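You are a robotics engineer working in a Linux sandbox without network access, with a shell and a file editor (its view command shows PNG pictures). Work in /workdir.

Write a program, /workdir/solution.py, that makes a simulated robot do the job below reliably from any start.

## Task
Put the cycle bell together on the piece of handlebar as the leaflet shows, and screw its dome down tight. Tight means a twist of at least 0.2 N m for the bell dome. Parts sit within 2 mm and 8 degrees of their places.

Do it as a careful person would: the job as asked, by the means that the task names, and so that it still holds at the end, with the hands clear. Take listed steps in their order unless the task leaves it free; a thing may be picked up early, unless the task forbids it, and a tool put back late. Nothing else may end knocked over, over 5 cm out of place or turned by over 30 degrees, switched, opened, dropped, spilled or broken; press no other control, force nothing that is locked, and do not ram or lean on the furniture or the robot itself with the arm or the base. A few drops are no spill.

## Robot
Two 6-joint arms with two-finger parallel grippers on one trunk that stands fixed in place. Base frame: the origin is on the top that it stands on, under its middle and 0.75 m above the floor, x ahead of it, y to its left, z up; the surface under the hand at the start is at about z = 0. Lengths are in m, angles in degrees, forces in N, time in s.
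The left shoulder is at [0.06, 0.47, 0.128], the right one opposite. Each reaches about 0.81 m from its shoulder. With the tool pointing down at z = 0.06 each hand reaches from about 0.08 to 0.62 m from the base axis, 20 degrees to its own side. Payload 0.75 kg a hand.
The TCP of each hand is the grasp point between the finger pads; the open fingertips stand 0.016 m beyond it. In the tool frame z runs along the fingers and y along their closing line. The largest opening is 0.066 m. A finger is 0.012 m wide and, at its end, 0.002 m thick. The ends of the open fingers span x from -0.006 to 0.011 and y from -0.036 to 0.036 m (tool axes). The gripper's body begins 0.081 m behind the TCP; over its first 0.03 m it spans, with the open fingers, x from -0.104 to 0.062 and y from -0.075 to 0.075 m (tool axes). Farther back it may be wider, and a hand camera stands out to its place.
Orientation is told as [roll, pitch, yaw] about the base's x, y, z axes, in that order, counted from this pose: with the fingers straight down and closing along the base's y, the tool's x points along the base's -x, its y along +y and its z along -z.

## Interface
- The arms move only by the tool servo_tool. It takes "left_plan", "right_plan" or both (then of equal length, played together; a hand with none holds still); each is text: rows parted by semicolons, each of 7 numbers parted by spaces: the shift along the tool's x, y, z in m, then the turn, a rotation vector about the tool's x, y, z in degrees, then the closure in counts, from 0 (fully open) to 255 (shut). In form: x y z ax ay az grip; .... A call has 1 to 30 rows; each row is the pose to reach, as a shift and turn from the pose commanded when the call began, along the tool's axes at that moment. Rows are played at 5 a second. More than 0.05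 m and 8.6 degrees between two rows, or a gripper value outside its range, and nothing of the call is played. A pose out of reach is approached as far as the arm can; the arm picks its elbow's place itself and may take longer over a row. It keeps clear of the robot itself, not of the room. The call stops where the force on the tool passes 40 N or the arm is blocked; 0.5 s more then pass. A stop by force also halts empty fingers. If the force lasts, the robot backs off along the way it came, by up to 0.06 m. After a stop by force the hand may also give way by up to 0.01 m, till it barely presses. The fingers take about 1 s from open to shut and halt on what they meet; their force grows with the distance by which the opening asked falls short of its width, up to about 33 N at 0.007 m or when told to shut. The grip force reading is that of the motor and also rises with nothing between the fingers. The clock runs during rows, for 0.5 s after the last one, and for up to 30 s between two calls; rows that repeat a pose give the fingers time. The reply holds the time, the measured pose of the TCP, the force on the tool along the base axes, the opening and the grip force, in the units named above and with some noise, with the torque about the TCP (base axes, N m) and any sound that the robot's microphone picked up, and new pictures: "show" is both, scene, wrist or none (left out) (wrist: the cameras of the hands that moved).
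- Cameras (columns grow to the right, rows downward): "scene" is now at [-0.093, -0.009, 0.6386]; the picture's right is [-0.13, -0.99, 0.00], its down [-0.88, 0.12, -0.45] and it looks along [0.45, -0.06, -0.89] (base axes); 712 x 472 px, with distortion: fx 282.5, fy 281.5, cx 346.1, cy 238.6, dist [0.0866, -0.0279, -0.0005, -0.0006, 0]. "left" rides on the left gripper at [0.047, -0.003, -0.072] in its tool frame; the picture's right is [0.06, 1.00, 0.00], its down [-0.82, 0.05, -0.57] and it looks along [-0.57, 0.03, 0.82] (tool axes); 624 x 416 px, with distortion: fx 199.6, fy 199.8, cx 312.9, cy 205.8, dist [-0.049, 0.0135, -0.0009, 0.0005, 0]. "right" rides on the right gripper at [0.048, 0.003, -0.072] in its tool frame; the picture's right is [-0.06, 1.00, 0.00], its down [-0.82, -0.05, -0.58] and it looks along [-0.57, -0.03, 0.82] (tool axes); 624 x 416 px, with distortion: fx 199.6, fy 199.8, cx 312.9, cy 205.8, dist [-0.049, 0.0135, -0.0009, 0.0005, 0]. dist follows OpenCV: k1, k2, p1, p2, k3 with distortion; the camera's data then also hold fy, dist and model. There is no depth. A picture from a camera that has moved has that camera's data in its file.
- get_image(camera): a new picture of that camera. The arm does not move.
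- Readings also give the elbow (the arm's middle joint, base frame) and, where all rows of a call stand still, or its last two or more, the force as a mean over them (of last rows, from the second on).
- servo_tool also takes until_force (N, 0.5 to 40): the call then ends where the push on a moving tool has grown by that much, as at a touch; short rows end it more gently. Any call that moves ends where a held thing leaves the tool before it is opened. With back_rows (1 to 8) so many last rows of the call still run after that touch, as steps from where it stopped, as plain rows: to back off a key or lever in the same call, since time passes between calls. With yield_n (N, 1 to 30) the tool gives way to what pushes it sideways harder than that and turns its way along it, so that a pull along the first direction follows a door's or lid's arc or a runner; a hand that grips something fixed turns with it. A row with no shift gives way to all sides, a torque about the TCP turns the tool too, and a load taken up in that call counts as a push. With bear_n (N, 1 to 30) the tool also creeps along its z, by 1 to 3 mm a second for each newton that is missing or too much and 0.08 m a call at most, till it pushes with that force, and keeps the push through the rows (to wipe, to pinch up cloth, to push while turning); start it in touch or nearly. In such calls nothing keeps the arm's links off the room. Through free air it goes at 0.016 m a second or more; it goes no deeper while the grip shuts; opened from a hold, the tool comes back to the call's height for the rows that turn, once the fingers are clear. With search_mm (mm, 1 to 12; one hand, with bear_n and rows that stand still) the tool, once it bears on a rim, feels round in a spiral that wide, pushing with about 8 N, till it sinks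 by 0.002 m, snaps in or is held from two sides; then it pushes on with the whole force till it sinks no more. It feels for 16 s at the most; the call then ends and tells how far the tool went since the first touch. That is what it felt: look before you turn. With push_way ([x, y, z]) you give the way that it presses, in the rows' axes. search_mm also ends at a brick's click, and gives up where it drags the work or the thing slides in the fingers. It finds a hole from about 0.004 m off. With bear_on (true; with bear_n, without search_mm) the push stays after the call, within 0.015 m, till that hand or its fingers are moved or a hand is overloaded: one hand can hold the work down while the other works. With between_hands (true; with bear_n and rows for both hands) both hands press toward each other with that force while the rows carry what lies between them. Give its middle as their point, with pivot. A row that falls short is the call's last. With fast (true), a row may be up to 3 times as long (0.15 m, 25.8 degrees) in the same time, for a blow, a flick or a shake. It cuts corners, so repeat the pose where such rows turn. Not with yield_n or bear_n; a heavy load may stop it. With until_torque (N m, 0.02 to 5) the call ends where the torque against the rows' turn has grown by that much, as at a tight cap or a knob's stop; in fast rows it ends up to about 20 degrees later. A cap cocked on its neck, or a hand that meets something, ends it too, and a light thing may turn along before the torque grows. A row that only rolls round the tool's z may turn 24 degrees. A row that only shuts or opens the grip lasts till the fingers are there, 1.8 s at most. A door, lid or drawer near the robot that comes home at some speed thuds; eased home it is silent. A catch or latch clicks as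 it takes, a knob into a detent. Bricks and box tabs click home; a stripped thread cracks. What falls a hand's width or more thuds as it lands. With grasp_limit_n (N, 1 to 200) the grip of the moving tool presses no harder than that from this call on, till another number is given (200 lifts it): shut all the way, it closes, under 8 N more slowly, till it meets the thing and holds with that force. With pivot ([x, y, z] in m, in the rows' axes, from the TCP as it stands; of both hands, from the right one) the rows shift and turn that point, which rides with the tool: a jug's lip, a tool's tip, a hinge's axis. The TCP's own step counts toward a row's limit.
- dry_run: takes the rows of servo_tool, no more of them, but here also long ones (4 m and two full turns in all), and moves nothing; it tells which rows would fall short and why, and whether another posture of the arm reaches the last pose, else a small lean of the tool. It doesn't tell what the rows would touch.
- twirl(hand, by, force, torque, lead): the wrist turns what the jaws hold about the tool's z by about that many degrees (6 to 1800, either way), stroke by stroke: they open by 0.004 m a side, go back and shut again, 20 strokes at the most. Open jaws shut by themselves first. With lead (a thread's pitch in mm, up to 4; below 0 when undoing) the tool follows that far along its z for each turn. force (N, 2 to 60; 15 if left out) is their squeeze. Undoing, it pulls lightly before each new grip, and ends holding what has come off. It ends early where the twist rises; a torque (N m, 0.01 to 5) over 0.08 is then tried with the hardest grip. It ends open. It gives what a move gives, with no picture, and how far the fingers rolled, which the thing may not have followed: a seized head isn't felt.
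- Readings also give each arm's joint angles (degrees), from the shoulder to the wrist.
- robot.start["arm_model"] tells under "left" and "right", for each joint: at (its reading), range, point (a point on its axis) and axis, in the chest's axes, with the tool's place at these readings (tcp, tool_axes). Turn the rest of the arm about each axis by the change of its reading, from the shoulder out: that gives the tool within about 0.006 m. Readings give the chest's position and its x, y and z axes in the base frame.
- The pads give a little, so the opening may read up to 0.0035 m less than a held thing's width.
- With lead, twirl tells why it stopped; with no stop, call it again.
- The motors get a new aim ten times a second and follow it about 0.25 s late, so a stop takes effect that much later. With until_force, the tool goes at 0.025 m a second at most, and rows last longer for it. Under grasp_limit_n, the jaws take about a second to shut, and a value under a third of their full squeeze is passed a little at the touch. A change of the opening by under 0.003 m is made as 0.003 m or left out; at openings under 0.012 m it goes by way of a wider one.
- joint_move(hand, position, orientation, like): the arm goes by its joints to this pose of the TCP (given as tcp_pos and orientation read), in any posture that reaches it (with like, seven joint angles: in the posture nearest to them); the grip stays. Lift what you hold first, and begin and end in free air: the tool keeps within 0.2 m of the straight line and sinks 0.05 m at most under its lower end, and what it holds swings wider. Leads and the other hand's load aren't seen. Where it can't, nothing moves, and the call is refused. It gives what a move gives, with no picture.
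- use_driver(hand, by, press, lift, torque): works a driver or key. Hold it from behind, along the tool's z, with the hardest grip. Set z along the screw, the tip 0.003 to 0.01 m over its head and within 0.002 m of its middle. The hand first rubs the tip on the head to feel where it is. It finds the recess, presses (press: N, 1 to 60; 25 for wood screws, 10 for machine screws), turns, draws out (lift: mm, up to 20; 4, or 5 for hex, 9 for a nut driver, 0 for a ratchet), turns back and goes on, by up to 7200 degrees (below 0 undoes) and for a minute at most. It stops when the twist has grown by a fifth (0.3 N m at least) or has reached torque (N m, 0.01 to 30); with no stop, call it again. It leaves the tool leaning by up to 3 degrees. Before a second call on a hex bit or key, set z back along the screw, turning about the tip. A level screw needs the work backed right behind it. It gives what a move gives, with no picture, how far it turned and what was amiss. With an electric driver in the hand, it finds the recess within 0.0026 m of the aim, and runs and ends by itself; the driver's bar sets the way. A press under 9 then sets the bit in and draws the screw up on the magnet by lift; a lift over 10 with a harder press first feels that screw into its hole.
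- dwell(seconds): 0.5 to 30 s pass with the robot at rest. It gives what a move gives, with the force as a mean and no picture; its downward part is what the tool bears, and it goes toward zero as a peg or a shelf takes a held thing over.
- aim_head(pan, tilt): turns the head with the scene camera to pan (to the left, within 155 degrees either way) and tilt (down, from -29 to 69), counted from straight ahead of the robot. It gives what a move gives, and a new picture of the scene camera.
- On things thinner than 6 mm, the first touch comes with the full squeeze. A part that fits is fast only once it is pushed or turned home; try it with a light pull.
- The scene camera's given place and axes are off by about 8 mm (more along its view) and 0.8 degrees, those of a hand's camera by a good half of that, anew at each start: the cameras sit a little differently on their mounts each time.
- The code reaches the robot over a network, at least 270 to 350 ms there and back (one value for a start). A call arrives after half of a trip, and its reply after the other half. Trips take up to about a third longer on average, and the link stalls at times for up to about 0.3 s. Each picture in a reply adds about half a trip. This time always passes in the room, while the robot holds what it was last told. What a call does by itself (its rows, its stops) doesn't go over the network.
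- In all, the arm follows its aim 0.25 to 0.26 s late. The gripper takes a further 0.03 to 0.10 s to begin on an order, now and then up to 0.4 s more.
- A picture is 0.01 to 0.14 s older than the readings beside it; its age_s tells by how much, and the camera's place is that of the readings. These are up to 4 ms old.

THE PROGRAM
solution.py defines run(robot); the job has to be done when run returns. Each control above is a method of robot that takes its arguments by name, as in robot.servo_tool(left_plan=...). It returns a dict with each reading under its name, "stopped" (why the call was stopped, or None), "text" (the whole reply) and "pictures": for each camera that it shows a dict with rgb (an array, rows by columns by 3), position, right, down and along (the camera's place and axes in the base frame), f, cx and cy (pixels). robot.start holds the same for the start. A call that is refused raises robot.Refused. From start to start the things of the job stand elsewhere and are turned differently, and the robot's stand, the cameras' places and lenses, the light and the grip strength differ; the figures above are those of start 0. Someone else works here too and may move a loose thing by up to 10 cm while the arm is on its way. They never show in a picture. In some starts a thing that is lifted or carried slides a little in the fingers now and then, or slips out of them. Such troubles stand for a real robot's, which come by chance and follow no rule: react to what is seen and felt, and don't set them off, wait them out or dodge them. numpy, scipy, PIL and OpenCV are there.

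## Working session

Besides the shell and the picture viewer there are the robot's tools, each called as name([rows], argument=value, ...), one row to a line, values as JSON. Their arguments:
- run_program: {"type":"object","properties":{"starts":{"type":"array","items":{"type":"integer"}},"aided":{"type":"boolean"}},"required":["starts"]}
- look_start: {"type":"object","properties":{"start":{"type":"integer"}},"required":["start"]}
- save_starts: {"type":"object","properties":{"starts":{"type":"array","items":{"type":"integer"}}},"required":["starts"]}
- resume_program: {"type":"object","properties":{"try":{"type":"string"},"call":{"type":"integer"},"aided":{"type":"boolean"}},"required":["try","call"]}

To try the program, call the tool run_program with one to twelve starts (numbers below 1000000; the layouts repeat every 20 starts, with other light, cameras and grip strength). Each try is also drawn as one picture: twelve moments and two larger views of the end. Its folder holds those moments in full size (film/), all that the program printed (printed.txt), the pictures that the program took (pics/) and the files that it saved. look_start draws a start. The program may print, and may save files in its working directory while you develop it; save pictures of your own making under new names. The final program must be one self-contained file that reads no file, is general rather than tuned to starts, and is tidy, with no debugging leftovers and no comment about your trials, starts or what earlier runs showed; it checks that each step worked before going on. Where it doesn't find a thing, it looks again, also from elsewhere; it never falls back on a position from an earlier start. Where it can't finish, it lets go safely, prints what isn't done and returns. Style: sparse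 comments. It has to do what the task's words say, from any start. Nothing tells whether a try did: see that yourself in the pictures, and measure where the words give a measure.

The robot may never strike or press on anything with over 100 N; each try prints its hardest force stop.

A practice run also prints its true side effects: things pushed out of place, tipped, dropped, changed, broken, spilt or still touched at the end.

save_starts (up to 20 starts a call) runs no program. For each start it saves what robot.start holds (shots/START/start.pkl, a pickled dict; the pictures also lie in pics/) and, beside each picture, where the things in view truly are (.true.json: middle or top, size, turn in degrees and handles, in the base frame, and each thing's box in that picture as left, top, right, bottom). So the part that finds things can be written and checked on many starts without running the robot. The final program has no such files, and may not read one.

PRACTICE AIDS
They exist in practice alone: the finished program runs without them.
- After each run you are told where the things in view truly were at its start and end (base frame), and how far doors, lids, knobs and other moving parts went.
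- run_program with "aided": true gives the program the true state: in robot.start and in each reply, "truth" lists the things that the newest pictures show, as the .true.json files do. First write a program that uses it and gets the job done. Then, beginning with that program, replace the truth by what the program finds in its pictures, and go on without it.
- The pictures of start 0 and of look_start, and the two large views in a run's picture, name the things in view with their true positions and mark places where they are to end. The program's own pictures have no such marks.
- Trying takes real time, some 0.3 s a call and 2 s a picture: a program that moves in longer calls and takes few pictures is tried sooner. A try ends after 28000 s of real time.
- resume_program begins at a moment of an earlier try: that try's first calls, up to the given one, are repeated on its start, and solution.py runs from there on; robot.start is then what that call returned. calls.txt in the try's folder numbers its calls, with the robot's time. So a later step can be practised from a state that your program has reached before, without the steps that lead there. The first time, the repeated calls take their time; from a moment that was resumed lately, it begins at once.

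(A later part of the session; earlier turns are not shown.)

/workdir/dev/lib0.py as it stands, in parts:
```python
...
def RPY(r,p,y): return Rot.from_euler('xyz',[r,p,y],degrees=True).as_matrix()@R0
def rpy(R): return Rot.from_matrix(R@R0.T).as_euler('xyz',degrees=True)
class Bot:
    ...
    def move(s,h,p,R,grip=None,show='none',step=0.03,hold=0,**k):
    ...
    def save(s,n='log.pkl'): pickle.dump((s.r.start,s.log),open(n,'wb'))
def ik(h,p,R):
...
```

```bash
cd /workdir; d=$(ls -d runs/* | tail -1); grep -v '^right' $d/printed.txt; grep '^right' $d/printed.txt | cut -c40-
```

```text
left cmd [0.3  0.33 0.25] [0. 0. 0.] err mm [ 2.4 -3.  -1.8] deg [-0.   0.4  0.1] F [3.4, -2.7, 2.2] w 0.0659 None t 1.7
   dq cmd [0.2 0.2 0.2 0.2 0.2 0.2] got [ 0.22 -0.79  0.28 -0.11 -0.04  0.33] read [ 0.2  -0.77  0.32  0.   -0.04  0.2 ]
   dq cmd [0.4 0.4 0.4 0.4 0.4 0.4] got [ 0.3  -0.49  0.24  0.28  0.2   0.35] read [ 0.3  -0.47  0.32  0.3   0.16  0.3 ]
   dq cmd [0.6 0.6 0.6 0.6 0.6 0.6] got [ 0.46 -0.17  0.49  0.39  0.54  0.6 ] read [ 0.5  -0.17  0.52  0.4   0.56  0.6 ]
   dq cmd [0.8 0.8 0.8 0.8 0.8 0.8] got [0.57 0.07 0.45 0.69 0.79 0.65] read [0.6  0.03 0.52 0.7  0.76 0.6 ]
   dq cmd [1. 1. 1. 1. 1. 1.] got [0.8  0.11 0.98 1.01 0.67 0.82] read [0.8  0.13 1.02 1.   0.66 0.8 ]
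   dq cmd [1.2 1.2 1.2 1.2 1.2 1.2] got [1.15 0.29 1.17 0.85 0.9  1.19] read [1.2  0.33 1.22 0.9  0.86 1.2 ]
   dq cmd [1.3 1.3 1.3 1.3 1.3 1.3] got [1.13 0.55 1.11 1.16 1.14 1.11] read [1.2  0.53 1.22 1.2  1.06 1.1 ]
   dq cmd [1.4 1.4 1.4 1.4 1.4 1.4] got [1.29 0.75 1.17 1.17 1.23 1.26] read [1.3  0.73 1.22 1.2  1.16 1.2 ]
   dq cmd [1.45 1.45 1.45 1.45 1.45 1.45] got [1.4  0.73 1.28 1.12 1.23 1.37] read [1.4  0.73 1.32 1.2  1.16 1.3 ]
   dq cmd [1.5 1.5 1.5 1.5 1.5 1.5] got [1.43 0.76 1.55 1.19 1.2  1.47] read [1.4  0.73 1.62 1.2  1.16 1.4 ]
   dq cmd [1.5 1.5 1.5 1.5 1.5 1.5] got [1.45 0.75 1.63 1.19 1.13 1.49] read [1.4  0.73 1.62 1.3  1.16 1.4 ]
   dq cmd [1.5 1.5 1.5 1.5 1.5 1.5] got [1.43 0.76 1.65 1.27 1.15 1.36] read [1.4  0.83 1.62 1.3  1.16 1.4 ]
   dq cmd [1.3 1.3 1.3 1.3 1.3 1.3] got [1.43 0.84 1.53 1.22 1.28 1.46] read [1.4  0.83 1.72 1.3  1.16 1.4 ]
   dq cmd [1.1 1.1 1.1 1.1 1.1 1.1] got [1.33 0.8  1.6  1.01 1.   1.31] read [1.3  0.83 1.62 1.   0.96 1.2 ]
   dq cmd [0.9 0.9 0.9 0.9 0.9 0.9] got [1.13 0.76 1.3  0.77 0.96 1.06] read [1.1  0.83 1.32 0.8  0.96 1.  ]
   dq cmd [0.7 0.7 0.7 0.7 0.7 0.7] got [0.89 0.78 1.13 0.7  0.83 0.84] read [0.9  0.73 1.22 0.7  0.76 0.8 ]
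   dq cmd [0.5 0.5 0.5 0.5 0.5 0.5] got [0.75 0.75 0.88 0.32 0.75 0.67] read [0.7  0.73 0.92 0.4  0.76 0.6 ]
   dq cmd [0.3 0.3 0.3 0.3 0.3 0.3] got [0.56 0.81 0.72 0.21 0.31 0.51] read [0.6  0.73 0.82 0.2  0.26 0.5 ]
   dq cmd [0.1 0.1 0.1 0.1 0.1 0.1] got [ 0.29  0.68  0.77  0.12 -0.03  0.36] read [0.3  0.73 0.72 0.1  0.06 0.3 ]
   dq cmd [0. 0. 0. 0. 0. 0.] got [0.13 0.69 0.31 0.07 0.14 0.21] read [0.1  0.73 0.42 0.1  0.06 0.1 ]
   dq cmd [-0.1 -0.1 -0.1 -0.1 -0.1 -0.1] got [ 0.08  0.66  0.28 -0.24  0.11  0.12] read [ 0.1   0.73  0.32 -0.2   0.06  0.1 ]
   dq cmd [-0.2 -0.2 -0.2 -0.2 -0.2 -0.2] got [-0.01  0.67  0.22 -0.29 -0.12  0.03] read [-0.    0.63  0.32 -0.3  -0.14 -0.  ]
   dq cmd [-0.3 -0.3 -0.3 -0.3 -0.3 -0.3] got [-0.05  0.65  0.   -0.4  -0.08  0.02] read [-0.    0.63  0.12 -0.4  -0.14 -0.  ]
   dq cmd [-0.4 -0.4 -0.4 -0.4 -0.4 -0.4] got [-0.1   0.59 -0.2  -0.54 -0.14 -0.01] read [-0.1   0.63 -0.18 -0.5  -0.14 -0.1 ]
   dq cmd [-0.5 -0.5 -0.5 -0.5 -0.5 -0.5] got [-0.21  0.56 -0.26 -0.65 -0.26 -0.1 ] read [-0.2   0.63 -0.28 -0.6  -0.24 -0.2 ]
   dq cmd [-0.6 -0.6 -0.6 -0.6 -0.6 -0.6] got [-0.34  0.53 -0.36 -0.69 -0.77 -0.33] read [-0.3   0.53 -0.38 -0.7  -0.74 -0.4 ]
   dq cmd [-0.6 -0.6 -0.6 -0.6 -0.6 -0.6] got [-0.39  0.55 -0.45 -0.69 -0.7  -0.38] read [-0.4   0.53 -0.38 -0.7  -0.74 -0.4 ]
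[-0.44  0.4  -0.45 -0.65 -0.76 -0.44]
   dq cmd [2. 2. 2. 2. 2. 2.] got [1.82 1.19 1.47 1.66 1.82 1.95] read [1.8  1.23 1.52 1.7  1.86 1.9 ]
   dq cmd [0. 0. 0. 0. 0. 0.] got [ 0.17  1.13  0.22  0.05  0.51 -0.05] read [ 0.2   1.13  0.32  0.1   0.46 -0.1 ]
   dq cmd [-2. -2. -2. -2. -2. -2.] got [-1.77 -0.2  -1.83 -1.96 -1.41 -1.83] read [-1.8  -0.27 -1.68 -1.9  -1.44 -1.8 ]
   dq cmd [0. 0. 0. 0. 0. 0.] got [-0.12 -0.2  -0.54 -0.31 -0.21 -0.27] read [-0.1  -0.17 -0.48 -0.3  -0.24 -0.3 ]
   dq cmd [1. 1. 1. 1. 1. 1.] got [0.81 0.02 0.75 0.7  0.53 0.99] read [0.8  0.03 0.82 0.8  0.56 0.9 ]
   dq cmd [0. 0. 0. 0. 0. 0.] got [ 0.33  0.11  0.8  -0.07  0.25  0.14] read [0.3  0.13 0.92 0.   0.26 0.1 ]
   dq cmd [-1. -1. -1. -1. -1. -1.] got [-0.76  0.09 -0.27 -0.89 -0.82 -0.92] read [-0.7   0.03 -0.08 -0.9  -0.94 -0.9 ]
   dq cmd [0. 0. 0. 0. 0. 0.] got [-0.1   0.06 -0.19 -0.39 -0.38  0.16] read [-0.1   0.03 -0.18 -0.3  -0.44  0.1 ]
   dq cmd [4. 4. 4. 4. 4. 4.] got [3.88 3.16 3.55 3.72 3.65 3.77] read [3.9  3.13 3.62 3.8  3.56 3.7 ]
   dq cmd [0. 0. 0. 0. 0. 0.] got [0.25 1.41 0.75 0.16 0.26 0.19] read [0.2  1.43 0.82 0.2  0.16 0.1 ]
   dq cmd [-4. -4. -4. -4. -4. -4.] got [-3.9  -2.68 -3.12 -3.84 -3.72 -3.67] read [-3.9  -2.67 -3.08 -3.8  -3.74 -3.8 ]
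   dq cmd [0. 0. 0. 0. 0. 0.] got [-0.34 -0.76 -0.55 -0.05 -0.19 -0.44] read [-0.3  -0.77 -0.48 -0.1  -0.24 -0.5 ]
] err mm [ 1.3 -0.2 10.1] deg [ 0.8 -0.7  0. ] F [0.5, 0.2, 1.2] w 0.0659 None t 3.5
5 -0. ] err mm [ 1.  -0.1  7.8] deg [ 0.8 -0.9 -0.1] F [1.3, 1.2, 1.7] w 0.0659 None t 4.6
  -0.1] err mm [1.8 0.4 8.1] deg [ 1.  -0.8 -0. ] F [0.3, 0.9, 0.9] w 0.0659 None t 5.7
5 -0.1] err mm [ 2.  -0.5  6.9] deg [ 0.7 -0.7 -0.1] F [-0.9, -1.6, 0.4] w 0.0659 None t 6.7
  -0.2] err mm [2.8 0.1 7.8] deg [ 0.9 -0.7 -0.1] F [-0.1, -0.3, 0.9] w 0.0659 None t 7.8
5 -0.2] err mm [2.1 0.3 7.4] deg [ 1.1 -0.7 -0. ] F [-0.5, -1.6, -0.2] w 0.0659 None t 8.8
  -0.3] err mm [2.1 0.2 7.5] deg [ 0.9 -1.   0. ] F [1.1, 1.3, 1.6] w 0.0659 None t 9.8
2 -0.3] err mm [2.4 0.3 7. ] deg [ 0.9 -0.7  0. ] F [-0.8, -1.2, 0.5] w 0.0659 None t 10.9
5 -0.3] err mm [2.3 0.6 6.3] deg [ 0.8 -0.8  0.1] F [-0.6, -2.9, 0.7] w 0.0659 None t 11.9
6 -0.3] err mm [2.2 0.6 6.6] deg [ 0.8 -0.9  0.1] F [1.1, 1.2, 1.9] w 0.0659 None t 12.9
7 -0.3] err mm [ 2.  -0.1  5.6] deg [ 0.7 -0.8  0. ] F [1.9, 1.3, 1.4] w 0.0659 None t 14.0
7 -0.3] err mm [ 1.8 -0.1  5.3] deg [ 0.7 -0.8  0. ] F [-0.1, 0.5, 1.6] w 0.0659 None t 15.0
7 -0.3] err mm [ 1.6 -0.2  5.1] deg [ 0.7 -0.7  0.1] F [0.2, 0.3, 0.7] w 0.0659 None t 16.1
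2 -0.3] err mm [-1.1 -0.3  2.6] deg [ 0.2 -0.2 -0. ] F [-0.9, -2.1, -0.1] w 0.0659 None t 17.1
7 -0.2] err mm [-2.3 -0.7 -0.1] deg [-0.1 -0.   0. ] F [-1.4, -1.2, -0.1] w 0.0659 None t 18.1
2 -0.2] err mm [-2.3 -0.9 -0.8] deg [-0.3  0.1  0.1] F [-4.5, -4.4, -1.7] w 0.0659 None t 19.1
7 -0.1] err mm [-2.6 -1.1 -2.8] deg [-0.5  0.4  0.1] F [-1.7, -1.0, -1.1] w 0.0659 None t 20.2
3 -0.1] err mm [-2.6 -1.4 -3.9] deg [-0.8  0.4  0.1] F [-2.1, -2.6, -0.9] w 0.0659 None t 21.2
8 -0.1] err mm [-2.6 -0.6 -6.3] deg [-0.8  0.4  0.1] F [0.0, -0.5, -1.4] w 0.0659 None t 22.3
3 -0. ] err mm [-2.8 -1.1 -8.2] deg [-0.9  0.6 -0.1] F [-0.4, -0.3, -0.9] w 0.0659 None t 23.4
 0.] err mm [-2.1 -0.8 -7.3] deg [-0.9  0.7 -0.1] F [-1.7, -3.2, -2.2] w 0.0659 None t 24.4
3  0. ] err mm [-2.2 -1.4 -8.2] deg [-1.2  0.7 -0. ] F [-0.6, -0.8, -1.1] w 0.0659 None t 25.4
5  0. ] err mm [-2.2 -1.  -9.4] deg [-1.2  0.7 -0. ] F [0.7, 0.7, -0.9] w 0.0659 None t 26.5
8  0. ] err mm [-2.6 -0.7 -9.5] deg [-1.3  0.8 -0.1] F [-0.1, 0.4, -1.1] w 0.0659 None t 27.5
   0.1] err mm [-2.6 -0.2 -9.2] deg [-1.3  0.7 -0.1] F [0.1, 0.3, -1.7] w 0.0659 None t 28.6
3  0.1] err mm [ -2.6  -0.4 -10.1] deg [-1.3  0.8 -0.1] F [-1.3, -1.1, -2.5] w 0.0659 None t 29.6
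5  0.1] err mm [ -1.7   0.8 -10.7] deg [-1.   0.6  0. ] F [2.7, 3.1, -0.8] w 0.0659 None t 30.6
5  0.1] err mm [ -1.3   0.7 -10.4] deg [-1.   0.6  0. ] F [1.5, 2.0, -1.6] w 0.0659 None t 31.6
9 -0.5] err mm [4.  1.4 8.9] deg [ 1.1 -1.1 -0.1] F [0.8, 1.0, 1.3] w 0.0659 None t 38.7
 0.] err mm [ -2.9  -1.4 -10.4] deg [-1.5  1.1  0.2] F [-0.3, -1.1, -2.0] w 0.0659 None t 39.9
2  0.1] err mm [ -2.9  -0.4 -16.5] deg [-2.   1.6  0. ] F [-0.1, 0.5, -2.6] w 0.0659 None t 41.2
 0.] err mm [3.4 1.3 4.5] deg [ 0.6 -0.8  0.2] F [1.4, 1.5, 1.3] w 0.0659 None t 42.4
5 -0.2] err mm [3.7 1.  9.2] deg [ 1.2 -1.2 -0.1] F [0.0, 0.2, 1.5] w 0.0659 None t 43.4
 0.] err mm [-4.5 -2.2 -5. ] deg [-1.   0.6  0.2] F [-2.2, -2.7, -2.0] w 0.0659 None t 44.5
6  0.1] err mm [ -4.   -1.5 -13. ] deg [-1.6  1.3  0.1] F [-1.0, -1.5, -1.6] w 0.0659 None t 45.5
 0.] err mm [3.  0.5 0.5] deg [ 0.2 -0.6 -0.2] F [2.2, 3.3, 1.3] w 0.0659 None t 46.5
4 -1.5] err mm [3.7 2.5 8.2] deg [ 1.3 -1.   0.2] F [1.2, 0.6, 1.2] w 0.0659 None t 48.0
 0.] err mm [ -4.6  -2.1 -15.4] deg [-1.9  1.5  0. ] F [0.0, 0.5, -2.6] w 0.0659 None t 49.4
0.6  -0.2] err mm [ -2.9  -1.4 -17. ] deg [-1.8  1.7 -0.3] F [0.5, 0.0, -2.8] w 0.0659 None t 50.9
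 0.] err mm [4.1 0.7 9.2] deg [ 1.2 -0.9  0.1] F [-0.2, 2.1, 1.3] w 0.0659 None t 52.3
```

```bash
cd /workdir; cat > /tmp/t.py <<'EOF'
import sys; sys.path.insert(0,'dev')
from lib0 import *
for s in range(20):
    d=pickle.load(open(f'shots/{s}/start.pkl','rb'))
    o=[]
    for h in('left','right'):
        g=d['pictures'][h]['rgb'][...,1].astype(np.float32)
        def G(s): 
            b=cv2.GaussianBlur(g,(0,0),s); return np.hypot(cv2.Sobel(b,-1,1,0),cv2.Sobel(b,-1,0,1))
        a,b=G(.5),G(2); m=(b>np.percentile(b,98))&(a>=cv2.dilate(a,np.ones((3,3)))*.9)
        n=(g-cv2.GaussianBlur(g,(0,0),1.5))[330:400,10:60]
        o+=['%.2f'%np.median(a[m]/b[m]),'n%.1f'%(1.48*np.median(abs(n))),'b%d'%np.median(g[:150])]
    c=d['pictures']['scene'];im=c['rgb'].astype(int)
    m=((im[...,2]>im[...,0]*1.3)&(im[...,2]>30)).astype('uint8')
    n,l,st,ce=cv2.connectedComponentsWithStats(cv2.dilate(m,np.ones((5,5))))
    K=np.array([[c['f'],0,c['cx']],[0,c['fy'],c['cy']],[0,0,1]])
    for i in range(1,n):
        if st[i,4]>400:
            u=cv2.undistortPoints(ce[i].reshape(1,1,2),K,c['dist'])[0,0]
            r=c['right']*u[0]+c['down']*u[1]+c['along']
            p=c['position']+r*(0.02-c['position'][2])/r[2]
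            if 0<p[0]<.45 and abs(p[1])<.3:o+=[np.round(p[:2],3)]
    print(s,*o)
EOF
python3 /tmp/t.py
```

```text
0 2.43 n1.6 b115 1.90 n2.1 b113 [ 0.351 -0.001]
1 2.19 n2.0 b79 1.98 n0.9 b77 [0.37  0.026]
2 2.18 n1.3 b85 2.14 n0.8 b91 [0.297 0.034]
3 2.33 n0.8 b90 1.78 n1.1 b92 [ 0.257 -0.025]
4 2.04 n1.9 b118 2.27 n1.6 b93 [0.345 0.043]
5 1.79 n1.1 b105 2.02 n1.2 b108 [0.303 0.034]
6 2.51 n1.5 b74 2.22 n1.5 b101 [ 0.254 -0.067]
7 2.30 n1.0 b111 2.35 n0.8 b101 [0.356 0.045]
8 2.67 n1.0 b103 2.38 n1.5 b110 [0.352 0.035]
9 2.51 n2.3 b96 2.63 n1.4 b92 [ 0.351 -0.01 ]
10 2.21 n0.6 b76 2.09 n1.6 b93 [ 0.208 -0.038]
11 2.10 n0.7 b94 2.01 n0.9 b84 [0.207 0.032]
12 2.67 n1.9 b103 2.15 n0.7 b81 [ 0.307 -0.015]
13 2.43 n0.7 b89 2.20 n0.7 b100 [0.321 0.043]
14 2.39 n1.9 b55 2.34 n0.9 b81 [ 0.313 -0.073]
15 2.18 n2.3 b85 2.45 n1.7 b79 [0.306 0.024]
16 2.08 n0.9 b109 1.95 n1.1 b107 [ 0.36  -0.114]
17 2.42 n1.0 b109 2.23 n1.8 b110 [ 0.353 -0.024]
18 2.27 n1.4 b75 2.53 n1.6 b77 [0.266 0.027]
19 2.23 n2.0 b74 2.07 n1.1 b84 [0.208 0.028]
```

```bash
cd /workdir; cat > /tmp/t.py <<'EOF'
import sys; sys.path.insert(0,'dev')
from lib0 import *
T=[]
for s in range(20):
    d=pickle.load(open(f'shots/{s}/start.pkl','rb'));c=d['pictures']['scene']
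    K=np.array([[c['f'],0,c['cx']],[0,c['fy'],c['cy']],[0,0,1]])
    X,Y=np.meshgrid(np.arange(.58,-.04,-.0015),np.arange(.33,-.36,-.0015),indexing='ij')
    P=np.stack([X,Y,0*X],-1).reshape(-1,3)-c['position']
    Q=P@np.array([c['right'],c['down'],c['along']]).T
    u=cv2.projectPoints(Q,np.zeros(3),np.zeros(3),K,c['dist'])[0].reshape(*X.shape,2).astype('f4')
    im=cv2.remap(np.ascontiguousarray(c['rgb'][...,::-1]),u,None,cv2.INTER_CUBIC); cv2.putText(im,str(s),(5,30),0,1,(0,255,0),2); T.append(im)
cv2.imwrite('/tmp/m.png',np.vstack([np.hstack(T[i:i+4]) for i in range(0,20,4)]))
EOF
python3 /tmp/t.py
```

```text
(no output)
```

View /tmp/m.png

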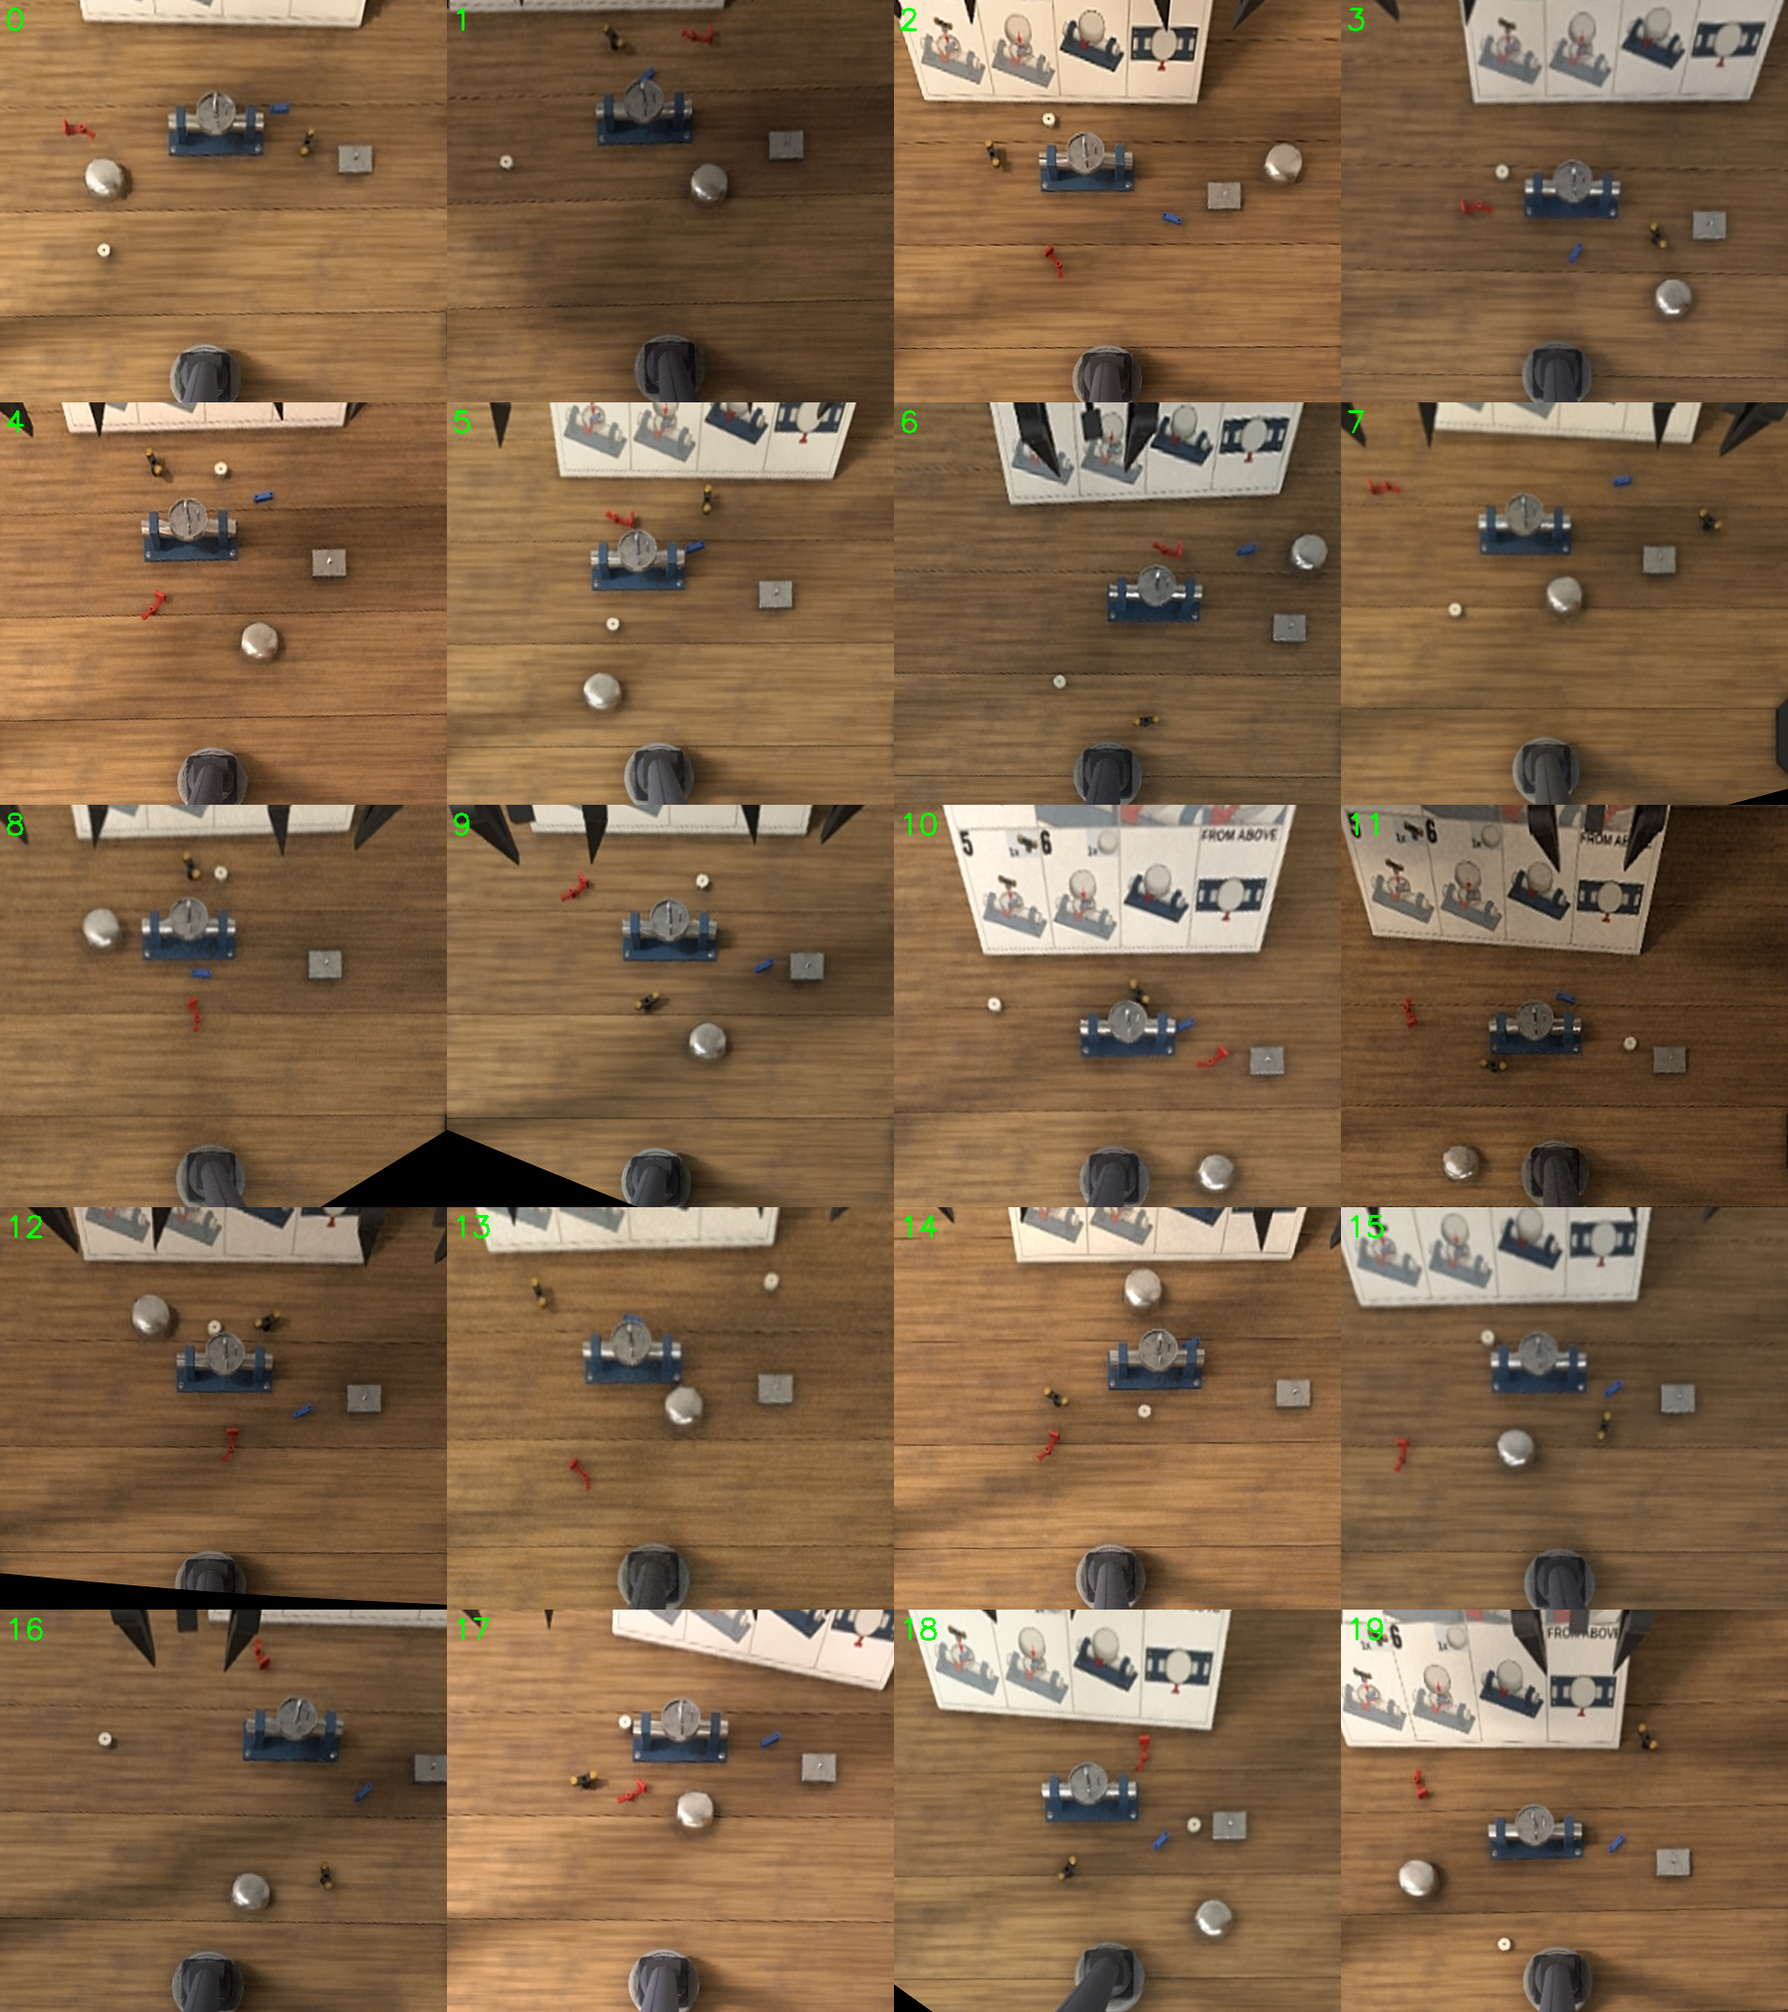

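```bash
cd /workdir; cat >> dev/lib0.py <<'EOF'
def fk(h,q):
    sg=1 if h=='right' else -1
    q=np.array(q)*[sg,1,1,sg,1,sg]
    A=Rot.from_euler('ZY',q[:2],degrees=True); B=A*Rot.from_euler('Y',q[2],degrees=True)
    R=(B*Rot.from_euler('ZYZ',q[3:],degrees=True)).as_matrix()
    return np.array([0.06,-0.47*sg,0.128])+A.apply([.0595,0,.3])+B.apply([0,0,.3])+0.2*R[:,2],R
def okq(h,p,R):
    q=ik(h,p,R)
    return q is not None and q[2]>22 and 15<q[4]<122 and abs(q[5])<168 and q[1]<66
def okpath(h,a,b):
    rv=Rot.from_matrix(a[1].T@b[1]).as_rotvec(); last=None
    for t in np.linspace(0,1,25):
        p=a[0]+t*(np.array(b[0])-a[0]);R=a[1]@Rot.from_rotvec(rv*t).as_matrix()
        if not okq(h,p,R): return False
        q=ik(h,p,R)
        if last is not None and abs(q-last).max()>60: return False
        last=q
    return True
def YT(yaw,pitch=0,roll=0): return RPY(roll,pitch,yaw)
EOF
cat dev/lib0.py > solution.py; cat >> solution.py <<'EOF'
def run(robot):
    b=Bot(robot)
    T={t['name']:t for t in robot.start['truth']}
    lev=T['red thumb lever']['centre']
    if abs(lev[0]-.258)<.002: h,o,base,parts='left','right',[.368,.037],['red thumb lever']
    elif abs(lev[0]-.295)<.002: h,o,base,parts='left','right',None,['red thumb lever','bell striker','bell dome']
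    else: h,o,base,parts='right','left',[.275,.03],['cream gear wheel','blue gear bridge','bell dome']
    sg=1 if h=='left' else -1
    b.move(o,[0.3,-0.35*sg,0.25],RPY(0,0,0))
    def go(p,R,**k):
        if okpath(h,b.cmd[h],(p,R)): b.move(h,p,R,**k); return True
        print('skip',p,rpy(R))
    for g in (60,120,180,220,255,0):
        b.move(h,*b.cmd[h],grip=g,hold=6,show='wrist')
    if base:
        go([*base,.14],YT(0),show='wrist')
        for yaw in np.array([-100,-50,0,50,100,150,190])*sg:
            go([*base,.12],YT(yaw))
            for pitch in (-28,0,18):
                go([*base,.108],YT(yaw,pitch),show='wrist')
        go([*base,.14],YT(90*sg)); go([*base,.14],YT(0))
    for n in parts:
        c=T[n]['centre'][:2]; z=T[n]['foot_top_z'][1]+.034
        go([*c,.14],YT(0),show='wrist')
        for yaw in np.array([-80,0,80,160])*sg:
            go([*c,z+.04],YT(yaw))
            for pitch in ((-28,0,15) if n!='bell dome' else (-30,)):
                go([*c,z],YT(yaw,pitch),show='wrist')
            go([*c,z+.04],YT(yaw))
        go([*c,.14],YT(80*sg)); go([*c,.14],YT(0))
    b.save()
EOF
```

```text
(no output)
```

run_program(starts=[8,17,18], aided=true)

```text
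start 8: the program ran to its end; ended at 99 s after 46 calls; force stops 0; side effects: none; picture: runs/006_start8/film.png
truly, at the start (base frame, m): red thumb lever middle [0.258, 0.02, 0.008], turned 115.0 degrees; cream gear wheel middle [0.475, -0.019, 0.005], turned -16.0 degrees; blue gear bridge middle [0.324, 0.011, 0.003], turned -93.0 degrees; bell striker middle [0.477, 0.025, 0.011], turned -151.0 degrees; bell dome middle [0.385, 0.163, 0.015], turned -40.0 degrees; striker rest middle [0.335, -0.18, 0.01], turned -90.0 degrees; bell leaflet middle [0.637, -0.006, 0.133], turned -88.0 degrees
truly, at the end (base frame, m): red thumb lever middle [0.258, 0.02, 0.008], turned 115.0 degrees; blue gear bridge middle [0.324, 0.011, 0.003], turned -93.0 degrees; bell dome middle [0.385, 0.163, 0.015], turned -40.0 degrees; striker rest middle [0.335, -0.18, 0.01], turned -90.0 degrees; bell leaflet middle [0.637, -0.006, 0.133], turned -88.0 degrees
mm [  1.9  -1.  -12.4] deg [ 1.5  0.2 -0. ] F [3.9, -7.9, 0.5] w 0.0656 None t 64.7
left cmd [0.258 0.02  0.089] [  0.   0. -80.] err mm [ 0.9 -1.2  3.3] deg [-0.2 -0.4  0.7] F [1.3, -2.4, 2.1] w 0.0656 None t 68.0
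left cmd [0.258 0.02  0.049] [ -0. -28. -80.] err mm [ -0.5   0.4 -10.4] deg [ 1.8  0.4 -0.4] F [2.7, -4.9, -1.8] w 0.0656 None t 69.8
left cmd [0.258 0.02  0.049] [  0.   0. -80.] err mm [0.9 1.8 2.3] deg [-0.3 -0.2  0.2] F [-1.6, 5.1, -1.0] w 0.0656 None t 71.7
left cmd [0.258 0.02  0.049] [  0.  15. -80.] err mm [1.7 1.1 1.9] deg [-0.1  0.1  0.1] F [-3.0, 5.9, -0.9] w 0.0656 None t 73.3
left cmd [0.258 0.02  0.089] [  0.   0. -80.] err mm [  0.   -0.6 -13.1] deg [ 1.6  0.1 -0. ] F [3.4, -6.8, -0.3] w 0.0656 None t 74.8
left cmd [0.258 0.02  0.089] [0. 0. 0.] err mm [  0.    0.2 -12.4] deg [ 1.4  0.2 -0.5] F [2.2, -4.4, -0.7] w 0.0656 None t 78.0
left cmd [0.258 0.02  0.049] [  0. -28.   0.] err mm [ 0.6  0.2 -6.8] deg [0.8 0.3 0.4] F [0.5, -5.1, -0.2] w 0.0656 None t 79.8
left cmd [0.258 0.02  0.049] [0. 0. 0.] err mm [-1.   1.1  1.5] deg [-0.1 -0.9 -0.2] F [-2.7, 5.4, -0.3] w 0.0656 None t 81.7
left cmd [0.258 0.02  0.049] [ 0. 15.  0.] err mm [0.  1.  2.4] deg [ 0.1 -0.6  0.1] F [-3.0, 6.4, -0.7] w 0.0656 None t 83.2
left cmd [0.258 0.02  0.089] [0. 0. 0.] err mm [  1.3   0.4 -12.2] deg [1.4 0.7 0.1] F [3.1, -6.7, -0.5] w 0.0656 None t 84.8
left cmd [0.258 0.02  0.089] [ 0.  0. 80.] err mm [  1.    0.8 -12. ] deg [ 1.3  0.2 -0.2] F [1.8, -2.9, -1.1] w 0.0656 None t 88.0
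left cmd [0.258 0.02  0.049] [  0. -28.  80.] err mm [0.9 0.9 1.6] deg [-0.5 -0.3 -0.2] F [-3.7, 9.1, -0.5] w 0.0656 None t 89.6
left cmd [0.258 0.02  0.049] [ 0.  0. 80.] err mm [ -0.1   0.4 -12.4] deg [ 1.8 -0.1  0.1] F [2.3, -6.5, -0.9] w 0.0656 None t 91.6
left cmd [0.258 0.02  0.049] [ 0. 15. 80.] err mm [  0.    0.2 -11.8] deg [ 1.6  0.3 -0.2] F [3.2, -5.8, -1.7] w 0.0656 None t 93.2
left cmd [0.258 0.02  0.089] [ 0.  0. 80.] err mm [1.  1.8 1.1] deg [-0.4 -0.   0.1] F [-2.1, 5.2, -0.7] w 0.0656 None t 94.7
skip [0.258, 0.02, 0.089] [  0.   0. 160.]
skip [0.258, 0.02, 0.049] [  0. -28. 160.]
skip [0.258, 0.02, 0.049] [  0.   0. 160.]
skip [0.258, 0.02, 0.049] [  0.  15. 160.]
skip [0.258, 0.02, 0.089] [  0.   0. 160.]
left cmd [0.258 0.02  0.14 ] [ 0.  0. 80.] err mm [  0.5   1.8 -16.2] deg [1.5 0.6 0.1] F [-0.7, 1.5, -2.8] w 0.0656 None t 96.0
left cmd [0.258 0.02  0.14 ] [0. 0. 0.] err mm [  0.9   1.6 -12. ] deg [1.6 0.3 0.6] F [-0.8, 2.3, -2.8] w 0.0656 None t 99.1

start 17: the program ran to its end; ended at 113 s after 54 calls; force stops 0; side effects: none; picture: runs/006_start17/film.png
truly, at the start (base frame, m): red thumb lever middle [0.295, 0.053, 0.008], turned 45.0 degrees; cream gear wheel middle [0.402, 0.064, 0.005], turned -6.0 degrees; blue gear bridge middle [0.38, -0.158, 0.003], turned -61.0 degrees; bell striker middle [0.31, 0.123, 0.011], turned -73.0 degrees; bell dome middle [0.265, -0.042, 0.015], turned 156.0 degrees; striker rest middle [0.335, -0.23, 0.01], turned -90.0 degrees; bell leaflet middle [0.595, -0.141, 0.133], turned -102.0 degrees; scrap tray middle [0.37, 0.52, 0.013], turned -90.0 degrees
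truly, at the end (base frame, m): red thumb lever middle [0.295, 0.053, 0.008], turned 45.0 degrees; cream gear wheel middle [0.402, 0.064, 0.005], turned -6.0 degrees; blue gear bridge middle [0.38, -0.158, 0.003], turned -61.0 degrees; bell striker middle [0.31, 0.123, 0.011], turned -73.0 degrees; bell dome middle [0.265, -0.042, 0.015], turned 156.0 degrees; striker rest middle [0.335, -0.23, 0.01], turned -90.0 degrees; bell leaflet middle [0.595, -0.141, 0.133], turned -102.0 degrees
t 79.3
left cmd [0.31  0.123 0.056] [ 0.  0. 80.] err mm [-0.1 -0.5 -8.1] deg [1.5 0.2 0. ] F [3.0, -4.8, -1.4] w 0.066 None t 81.1
left cmd [0.31  0.123 0.056] [ 0. 15. 80.] err mm [-0.4 -0.3 -8.5] deg [ 1.3  0.6 -0.4] F [2.8, -3.5, -1.3] w 0.066 None t 82.6
left cmd [0.31  0.123 0.096] [ 0.  0. 80.] err mm [0.7 0.1 2.1] deg [-0.6  0.   0. ] F [-2.5, 4.6, -1.2] w 0.066 None t 84.1
skip [0.31, 0.123, 0.096] [  0.   0. 160.]
skip [0.31, 0.123, 0.056] [  0. -28. 160.]
skip [0.31, 0.123, 0.056] [  0.   0. 160.]
skip [0.31, 0.123, 0.056] [  0.  15. 160.]
skip [0.31, 0.123, 0.096] [  0.   0. 160.]
left cmd [0.31  0.123 0.14 ] [ 0.  0. 80.] err mm [ -0.2   0.4 -14.5] deg [1.3 1.  0. ] F [0.0, 0.5, -2.4] w 0.066 None t 85.4
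left cmd [0.31  0.123 0.14 ] [0. 0. 0.] err mm [  0.3   0.2 -10.3] deg [1.3 0.8 0.3] F [0.7, -1.5, -1.9] w 0.066 None t 88.4
left cmd [ 0.265 -0.042  0.14 ] [0. 0. 0.] err mm [3.7 2.8 1.3] deg [-0.  -0.2 -0.1] F [-2.9, 8.5, -2.8] w 0.066 None t 90.6
left cmd [ 0.265 -0.042  0.103] [  0.   0. -80.] err mm [ 1.7 -1.1  0.4] deg [ 0.2 -0.3  0.2] F [1.4, -3.8, 1.8] w 0.066 None t 93.8
left cmd [ 0.265 -0.042  0.063] [  0. -30. -80.] err mm [  1.1   0.4 -15.5] deg [ 1.9  0.4 -0.1] F [1.7, -6.0, -1.0] w 0.066 None t 95.5
left cmd [ 0.265 -0.042  0.103] [  0.   0. -80.] err mm [ 3.6 -0.7  2.5] deg [-0.5 -0.3  0.1] F [-1.6, 6.0, -1.3] w 0.066 None t 97.3
left cmd [ 0.265 -0.042  0.103] [0. 0. 0.] err mm [ 1.8 -0.7  0.7] deg [ 0.2 -0.3 -0.1] F [-2.5, 5.0, -1.7] w 0.066 None t 100.4
left cmd [ 0.265 -0.042  0.063] [  0. -30.   0.] err mm [  2.6   1.9 -16.6] deg [1.7 0.8 0.4] F [0.4, -6.7, -1.4] w 0.066 None t 102.0
left cmd [ 0.265 -0.042  0.103] [0. 0. 0.] err mm [-0.4  0.4  2.1] deg [-0.2 -0.9 -0.3] F [-2.4, 7.8, -1.1] w 0.066 None t 103.9
left cmd [ 0.265 -0.042  0.103] [ 0.  0. 80.] err mm [ 1.7 -0.9  1.3] deg [-0.1 -0.6 -0.4] F [0.2, 1.2, 0.2] w 0.066 None t 107.0
skip [0.265, -0.042, 0.063] [  0. -30.  80.]
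left cmd [ 0.265 -0.042  0.103] [ 0.  0. 80.] err mm [ 1.6 -0.9  1.2] deg [-0.1 -0.5 -0.3] F [0.3, 1.1, -0.1] w 0.066 None t 108.0
skip [0.265, -0.042, 0.10300000000000001] [  0.   0. 160.]
skip [0.265, -0.042, 0.063] [  0. -30. 160.]
skip [0.265, -0.042, 0.10300000000000001] [  0.   0. 160.]
left cmd [ 0.265 -0.042  0.14 ] [ 0.  0. 80.] err mm [0.6 1.  1.9] deg [-0.2 -0.6  0. ] F [-2.8, 7.4, -2.7] w 0.066 None t 109.3
left cmd [ 0.265 -0.042  0.14 ] [0. 0. 0.] err mm [ 0.7 -0.5  0.2] deg [ 0.  -0.4  0.5] F [0.7, -3.5, 2.0] w 0.066 None t 112.4

start 18: the program ran to its end; ended at 153 s after 73 calls; force stops 0; side effects: none; picture: runs/006_start18/film.png
truly, at the start (base frame, m): red thumb lever middle [0.346, -0.049, 0.008], turned 93.0 degrees; cream gear wheel middle [0.237, -0.126, 0.005], turned 178.0 degrees; blue gear bridge middle [0.214, -0.076, 0.003], turned -42.0 degrees; bell striker middle [0.166, 0.066, 0.011], turned 144.0 degrees; bell dome middle [0.092, -0.154, 0.015], turned 158.0 degrees; striker rest middle [0.235, -0.18, 0.01], turned -90.0 degrees; bell leaflet middle [0.499, 0.048, 0.133], turned -95.0 degrees
truly, at the end (base frame, m): red thumb lever middle [0.346, -0.049, 0.008], turned 93.0 degrees; cream gear wheel middle [0.237, -0.126, 0.005], turned 178.0 degrees; blue gear bridge middle [0.214, -0.076, 0.003], turned -42.0 degrees; bell striker middle [0.166, 0.066, 0.011], turned 144.0 degrees; bell dome middle [0.092, -0.154, 0.015], turned 158.0 degrees; striker rest middle [0.235, -0.18, 0.01], turned -90.0 degrees; scrap tray middle [0.27, 0.57, 0.013], turned -90.0 degrees; cracked seal middle [0.365, 0.64, 0.007], turned -90.0 degrees; bell leaflet middle [0.499, 0.048, 0.133], turned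 -95.0 degrees
15. -80.] err mm [  0.7  -0.6 -10.3] deg [-1.6  0.1  0.5] F [1.4, 5.2, -1.3] w 0.0657 None t 123.3
right cmd [ 0.214 -0.076  0.081] [  0.   0. -80.] err mm [ 0.5 -2.9 -0.5] deg [ 0.3 -0.4 -0.2] F [-2.0, -3.9, -0.9] w 0.0657 None t 124.9
skip [0.214, -0.076, 0.081] [   0.    0. -160.]
skip [0.214, -0.076, 0.041] [ 1.27222187e-14 -2.80000000e+01 -1.60000000e+02]
skip [0.214, -0.076, 0.041] [   0.    0. -160.]
skip [0.214, -0.076, 0.041] [   0.   15. -160.]
skip [0.214, -0.076, 0.081] [   0.    0. -160.]
right cmd [ 0.214 -0.076  0.14 ] [  0.   0. -80.] err mm [  0.3  -3.5 -15.4] deg [-2.   0.2 -0.2] F [0.1, -0.1, -1.8] w 0.0657 None t 126.2
right cmd [ 0.214 -0.076  0.14 ] [0. 0. 0.] err mm [  0.2  -1.6 -10.7] deg [-1.6  0.  -0.4] F [0.6, 2.0, -1.5] w 0.0657 None t 129.2
right cmd [ 0.092 -0.154  0.14 ] [0. 0. 0.] err mm [ 4.7  1.7 -5.1] deg [-1.2 -0.6 -0.1] F [0.7, 4.3, 0.0] w 0.0657 None t 131.2
right cmd [ 0.092 -0.154  0.103] [ 0.  0. 80.] err mm [1.7 2.1 4.1] deg [ 0.5 -0.7 -0.2] F [-0.7, 1.8, 3.2] w 0.0657 None t 134.5
right cmd [ 0.092 -0.154  0.063] [  0. -30.  80.] err mm [ 1.  -0.1 -4. ] deg [-0.9 -0.7 -0.4] F [-0.3, 4.5, -0.8] w 0.0657 None t 136.2
right cmd [ 0.092 -0.154  0.103] [ 0.  0. 80.] err mm [ 0.3 -2.5  0.7] deg [ 0.2 -0.7  0.3] F [-0.9, -3.8, -1.0] w 0.0657 None t 138.1
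right cmd [ 0.092 -0.154  0.103] [0. 0. 0.] err mm [ 1.6 -1.4 -0.1] deg [-0.1 -0.9  0.3] F [0.0, -2.7, -1.0] w 0.0657 None t 141.1
right cmd [ 0.092 -0.154  0.063] [  0. -30.   0.] err mm [2.2 2.  3.2] deg [ 1.  -0.1 -0.3] F [-1.0, 1.6, 1.0] w 0.0657 None t 142.8
right cmd [ 0.092 -0.154  0.103] [0. 0. 0.] err mm [ 0.7 -5.7 -9.1] deg [-1.6 -1.   0.2] F [-0.5, 0.2, -3.6] w 0.0657 None t 144.7
right cmd [ 0.092 -0.154  0.103] [  0.   0. -80.] err mm [ 0.2 -2.9 -6.5] deg [-1.1 -0.6  0.7] F [-1.1, -0.7, -1.3] w 0.0657 None t 147.7
skip [0.092, -0.154, 0.063] [  0. -30. -80.]
right cmd [ 0.092 -0.154  0.103] [  0.   0. -80.] err mm [ 0.3 -2.6 -6.2] deg [-1.  -0.6  0.5] F [-0.5, -1.8, -2.1] w 0.0657 None t 148.8
skip [0.092, -0.154, 0.10300000000000001] [   0.    0. -160.]
skip [0.092, -0.154, 0.063] [ 1.27222187e-14 -3.00000000e+01 -1.60000000e+02]
skip [0.092, -0.154, 0.10300000000000001] [   0.    0. -160.]
right cmd [ 0.092 -0.154  0.14 ] [  0.   0. -80.] err mm [  2.5  -1.9 -11.1] deg [-1.7 -0.5  0.2] F [-0.5, -0.4, -3.2] w 0.0657 None t 150.2
right cmd [ 0.092 -0.154  0.14 ] [0. 0. 0.] err mm [ 1.6 -1.5 -7.7] deg [-1.3 -0.5 -0.2] F [0.2, 0.9, -1.4] w 0.0657 None t 153.3
```

```bash
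cd /workdir; cat > dev/util.py <<'EOF'
import numpy as np,cv2,pickle,glob,sys
def sheet(ims,cols,path='/tmp/m.png',rgb=True):
    ims=list(ims)
    h=max(i.shape[0] for i in ims);w=max(i.shape[1] for i in ims)
    ims=[np.pad(i,((0,h-i.shape[0]),(0,w-i.shape[1]),(0,0))) for i in ims]
    while len(ims)%cols: ims.append(ims[0]*0)
    m=np.vstack([np.hstack(ims[i:i+cols]) for i in range(0,len(ims),cols)])
    cv2.imwrite(path,m[...,::-1] if rgb else m)
def crop(im,x0,y0,w,h,s=3,label=None,gain=1):
    o=cv2.resize(np.ascontiguousarray(im[y0:y0+h,x0:x0+w]),None,fx=s,fy=s,interpolation=cv2.INTER_CUBIC)
    if gain!=1: o=np.clip(255*(o/255.)**(1/gain),0,255).astype('uint8')
    if label is not None: cv2.putText(o,str(label),(4,20),0,.7,(0,255,0),2)
    return o
def views(run,h):
    s,l=pickle.load(open(f'/workdir/runs/{run}/log.pkl','rb'))
    return [r for _,_,r in l if h in r.get('pictures',{})]
EOF
python3 -c "
import sys; sys.path.insert(0,'dev')
from util import *
V=views('006_start8','left');print(len(V))
sheet([crop(v['pictures']['left']['rgb'],190,80,250,190,2,i) for i,v in enumerate(V) if 6<=i<22],4)
"
```

```text
30
```

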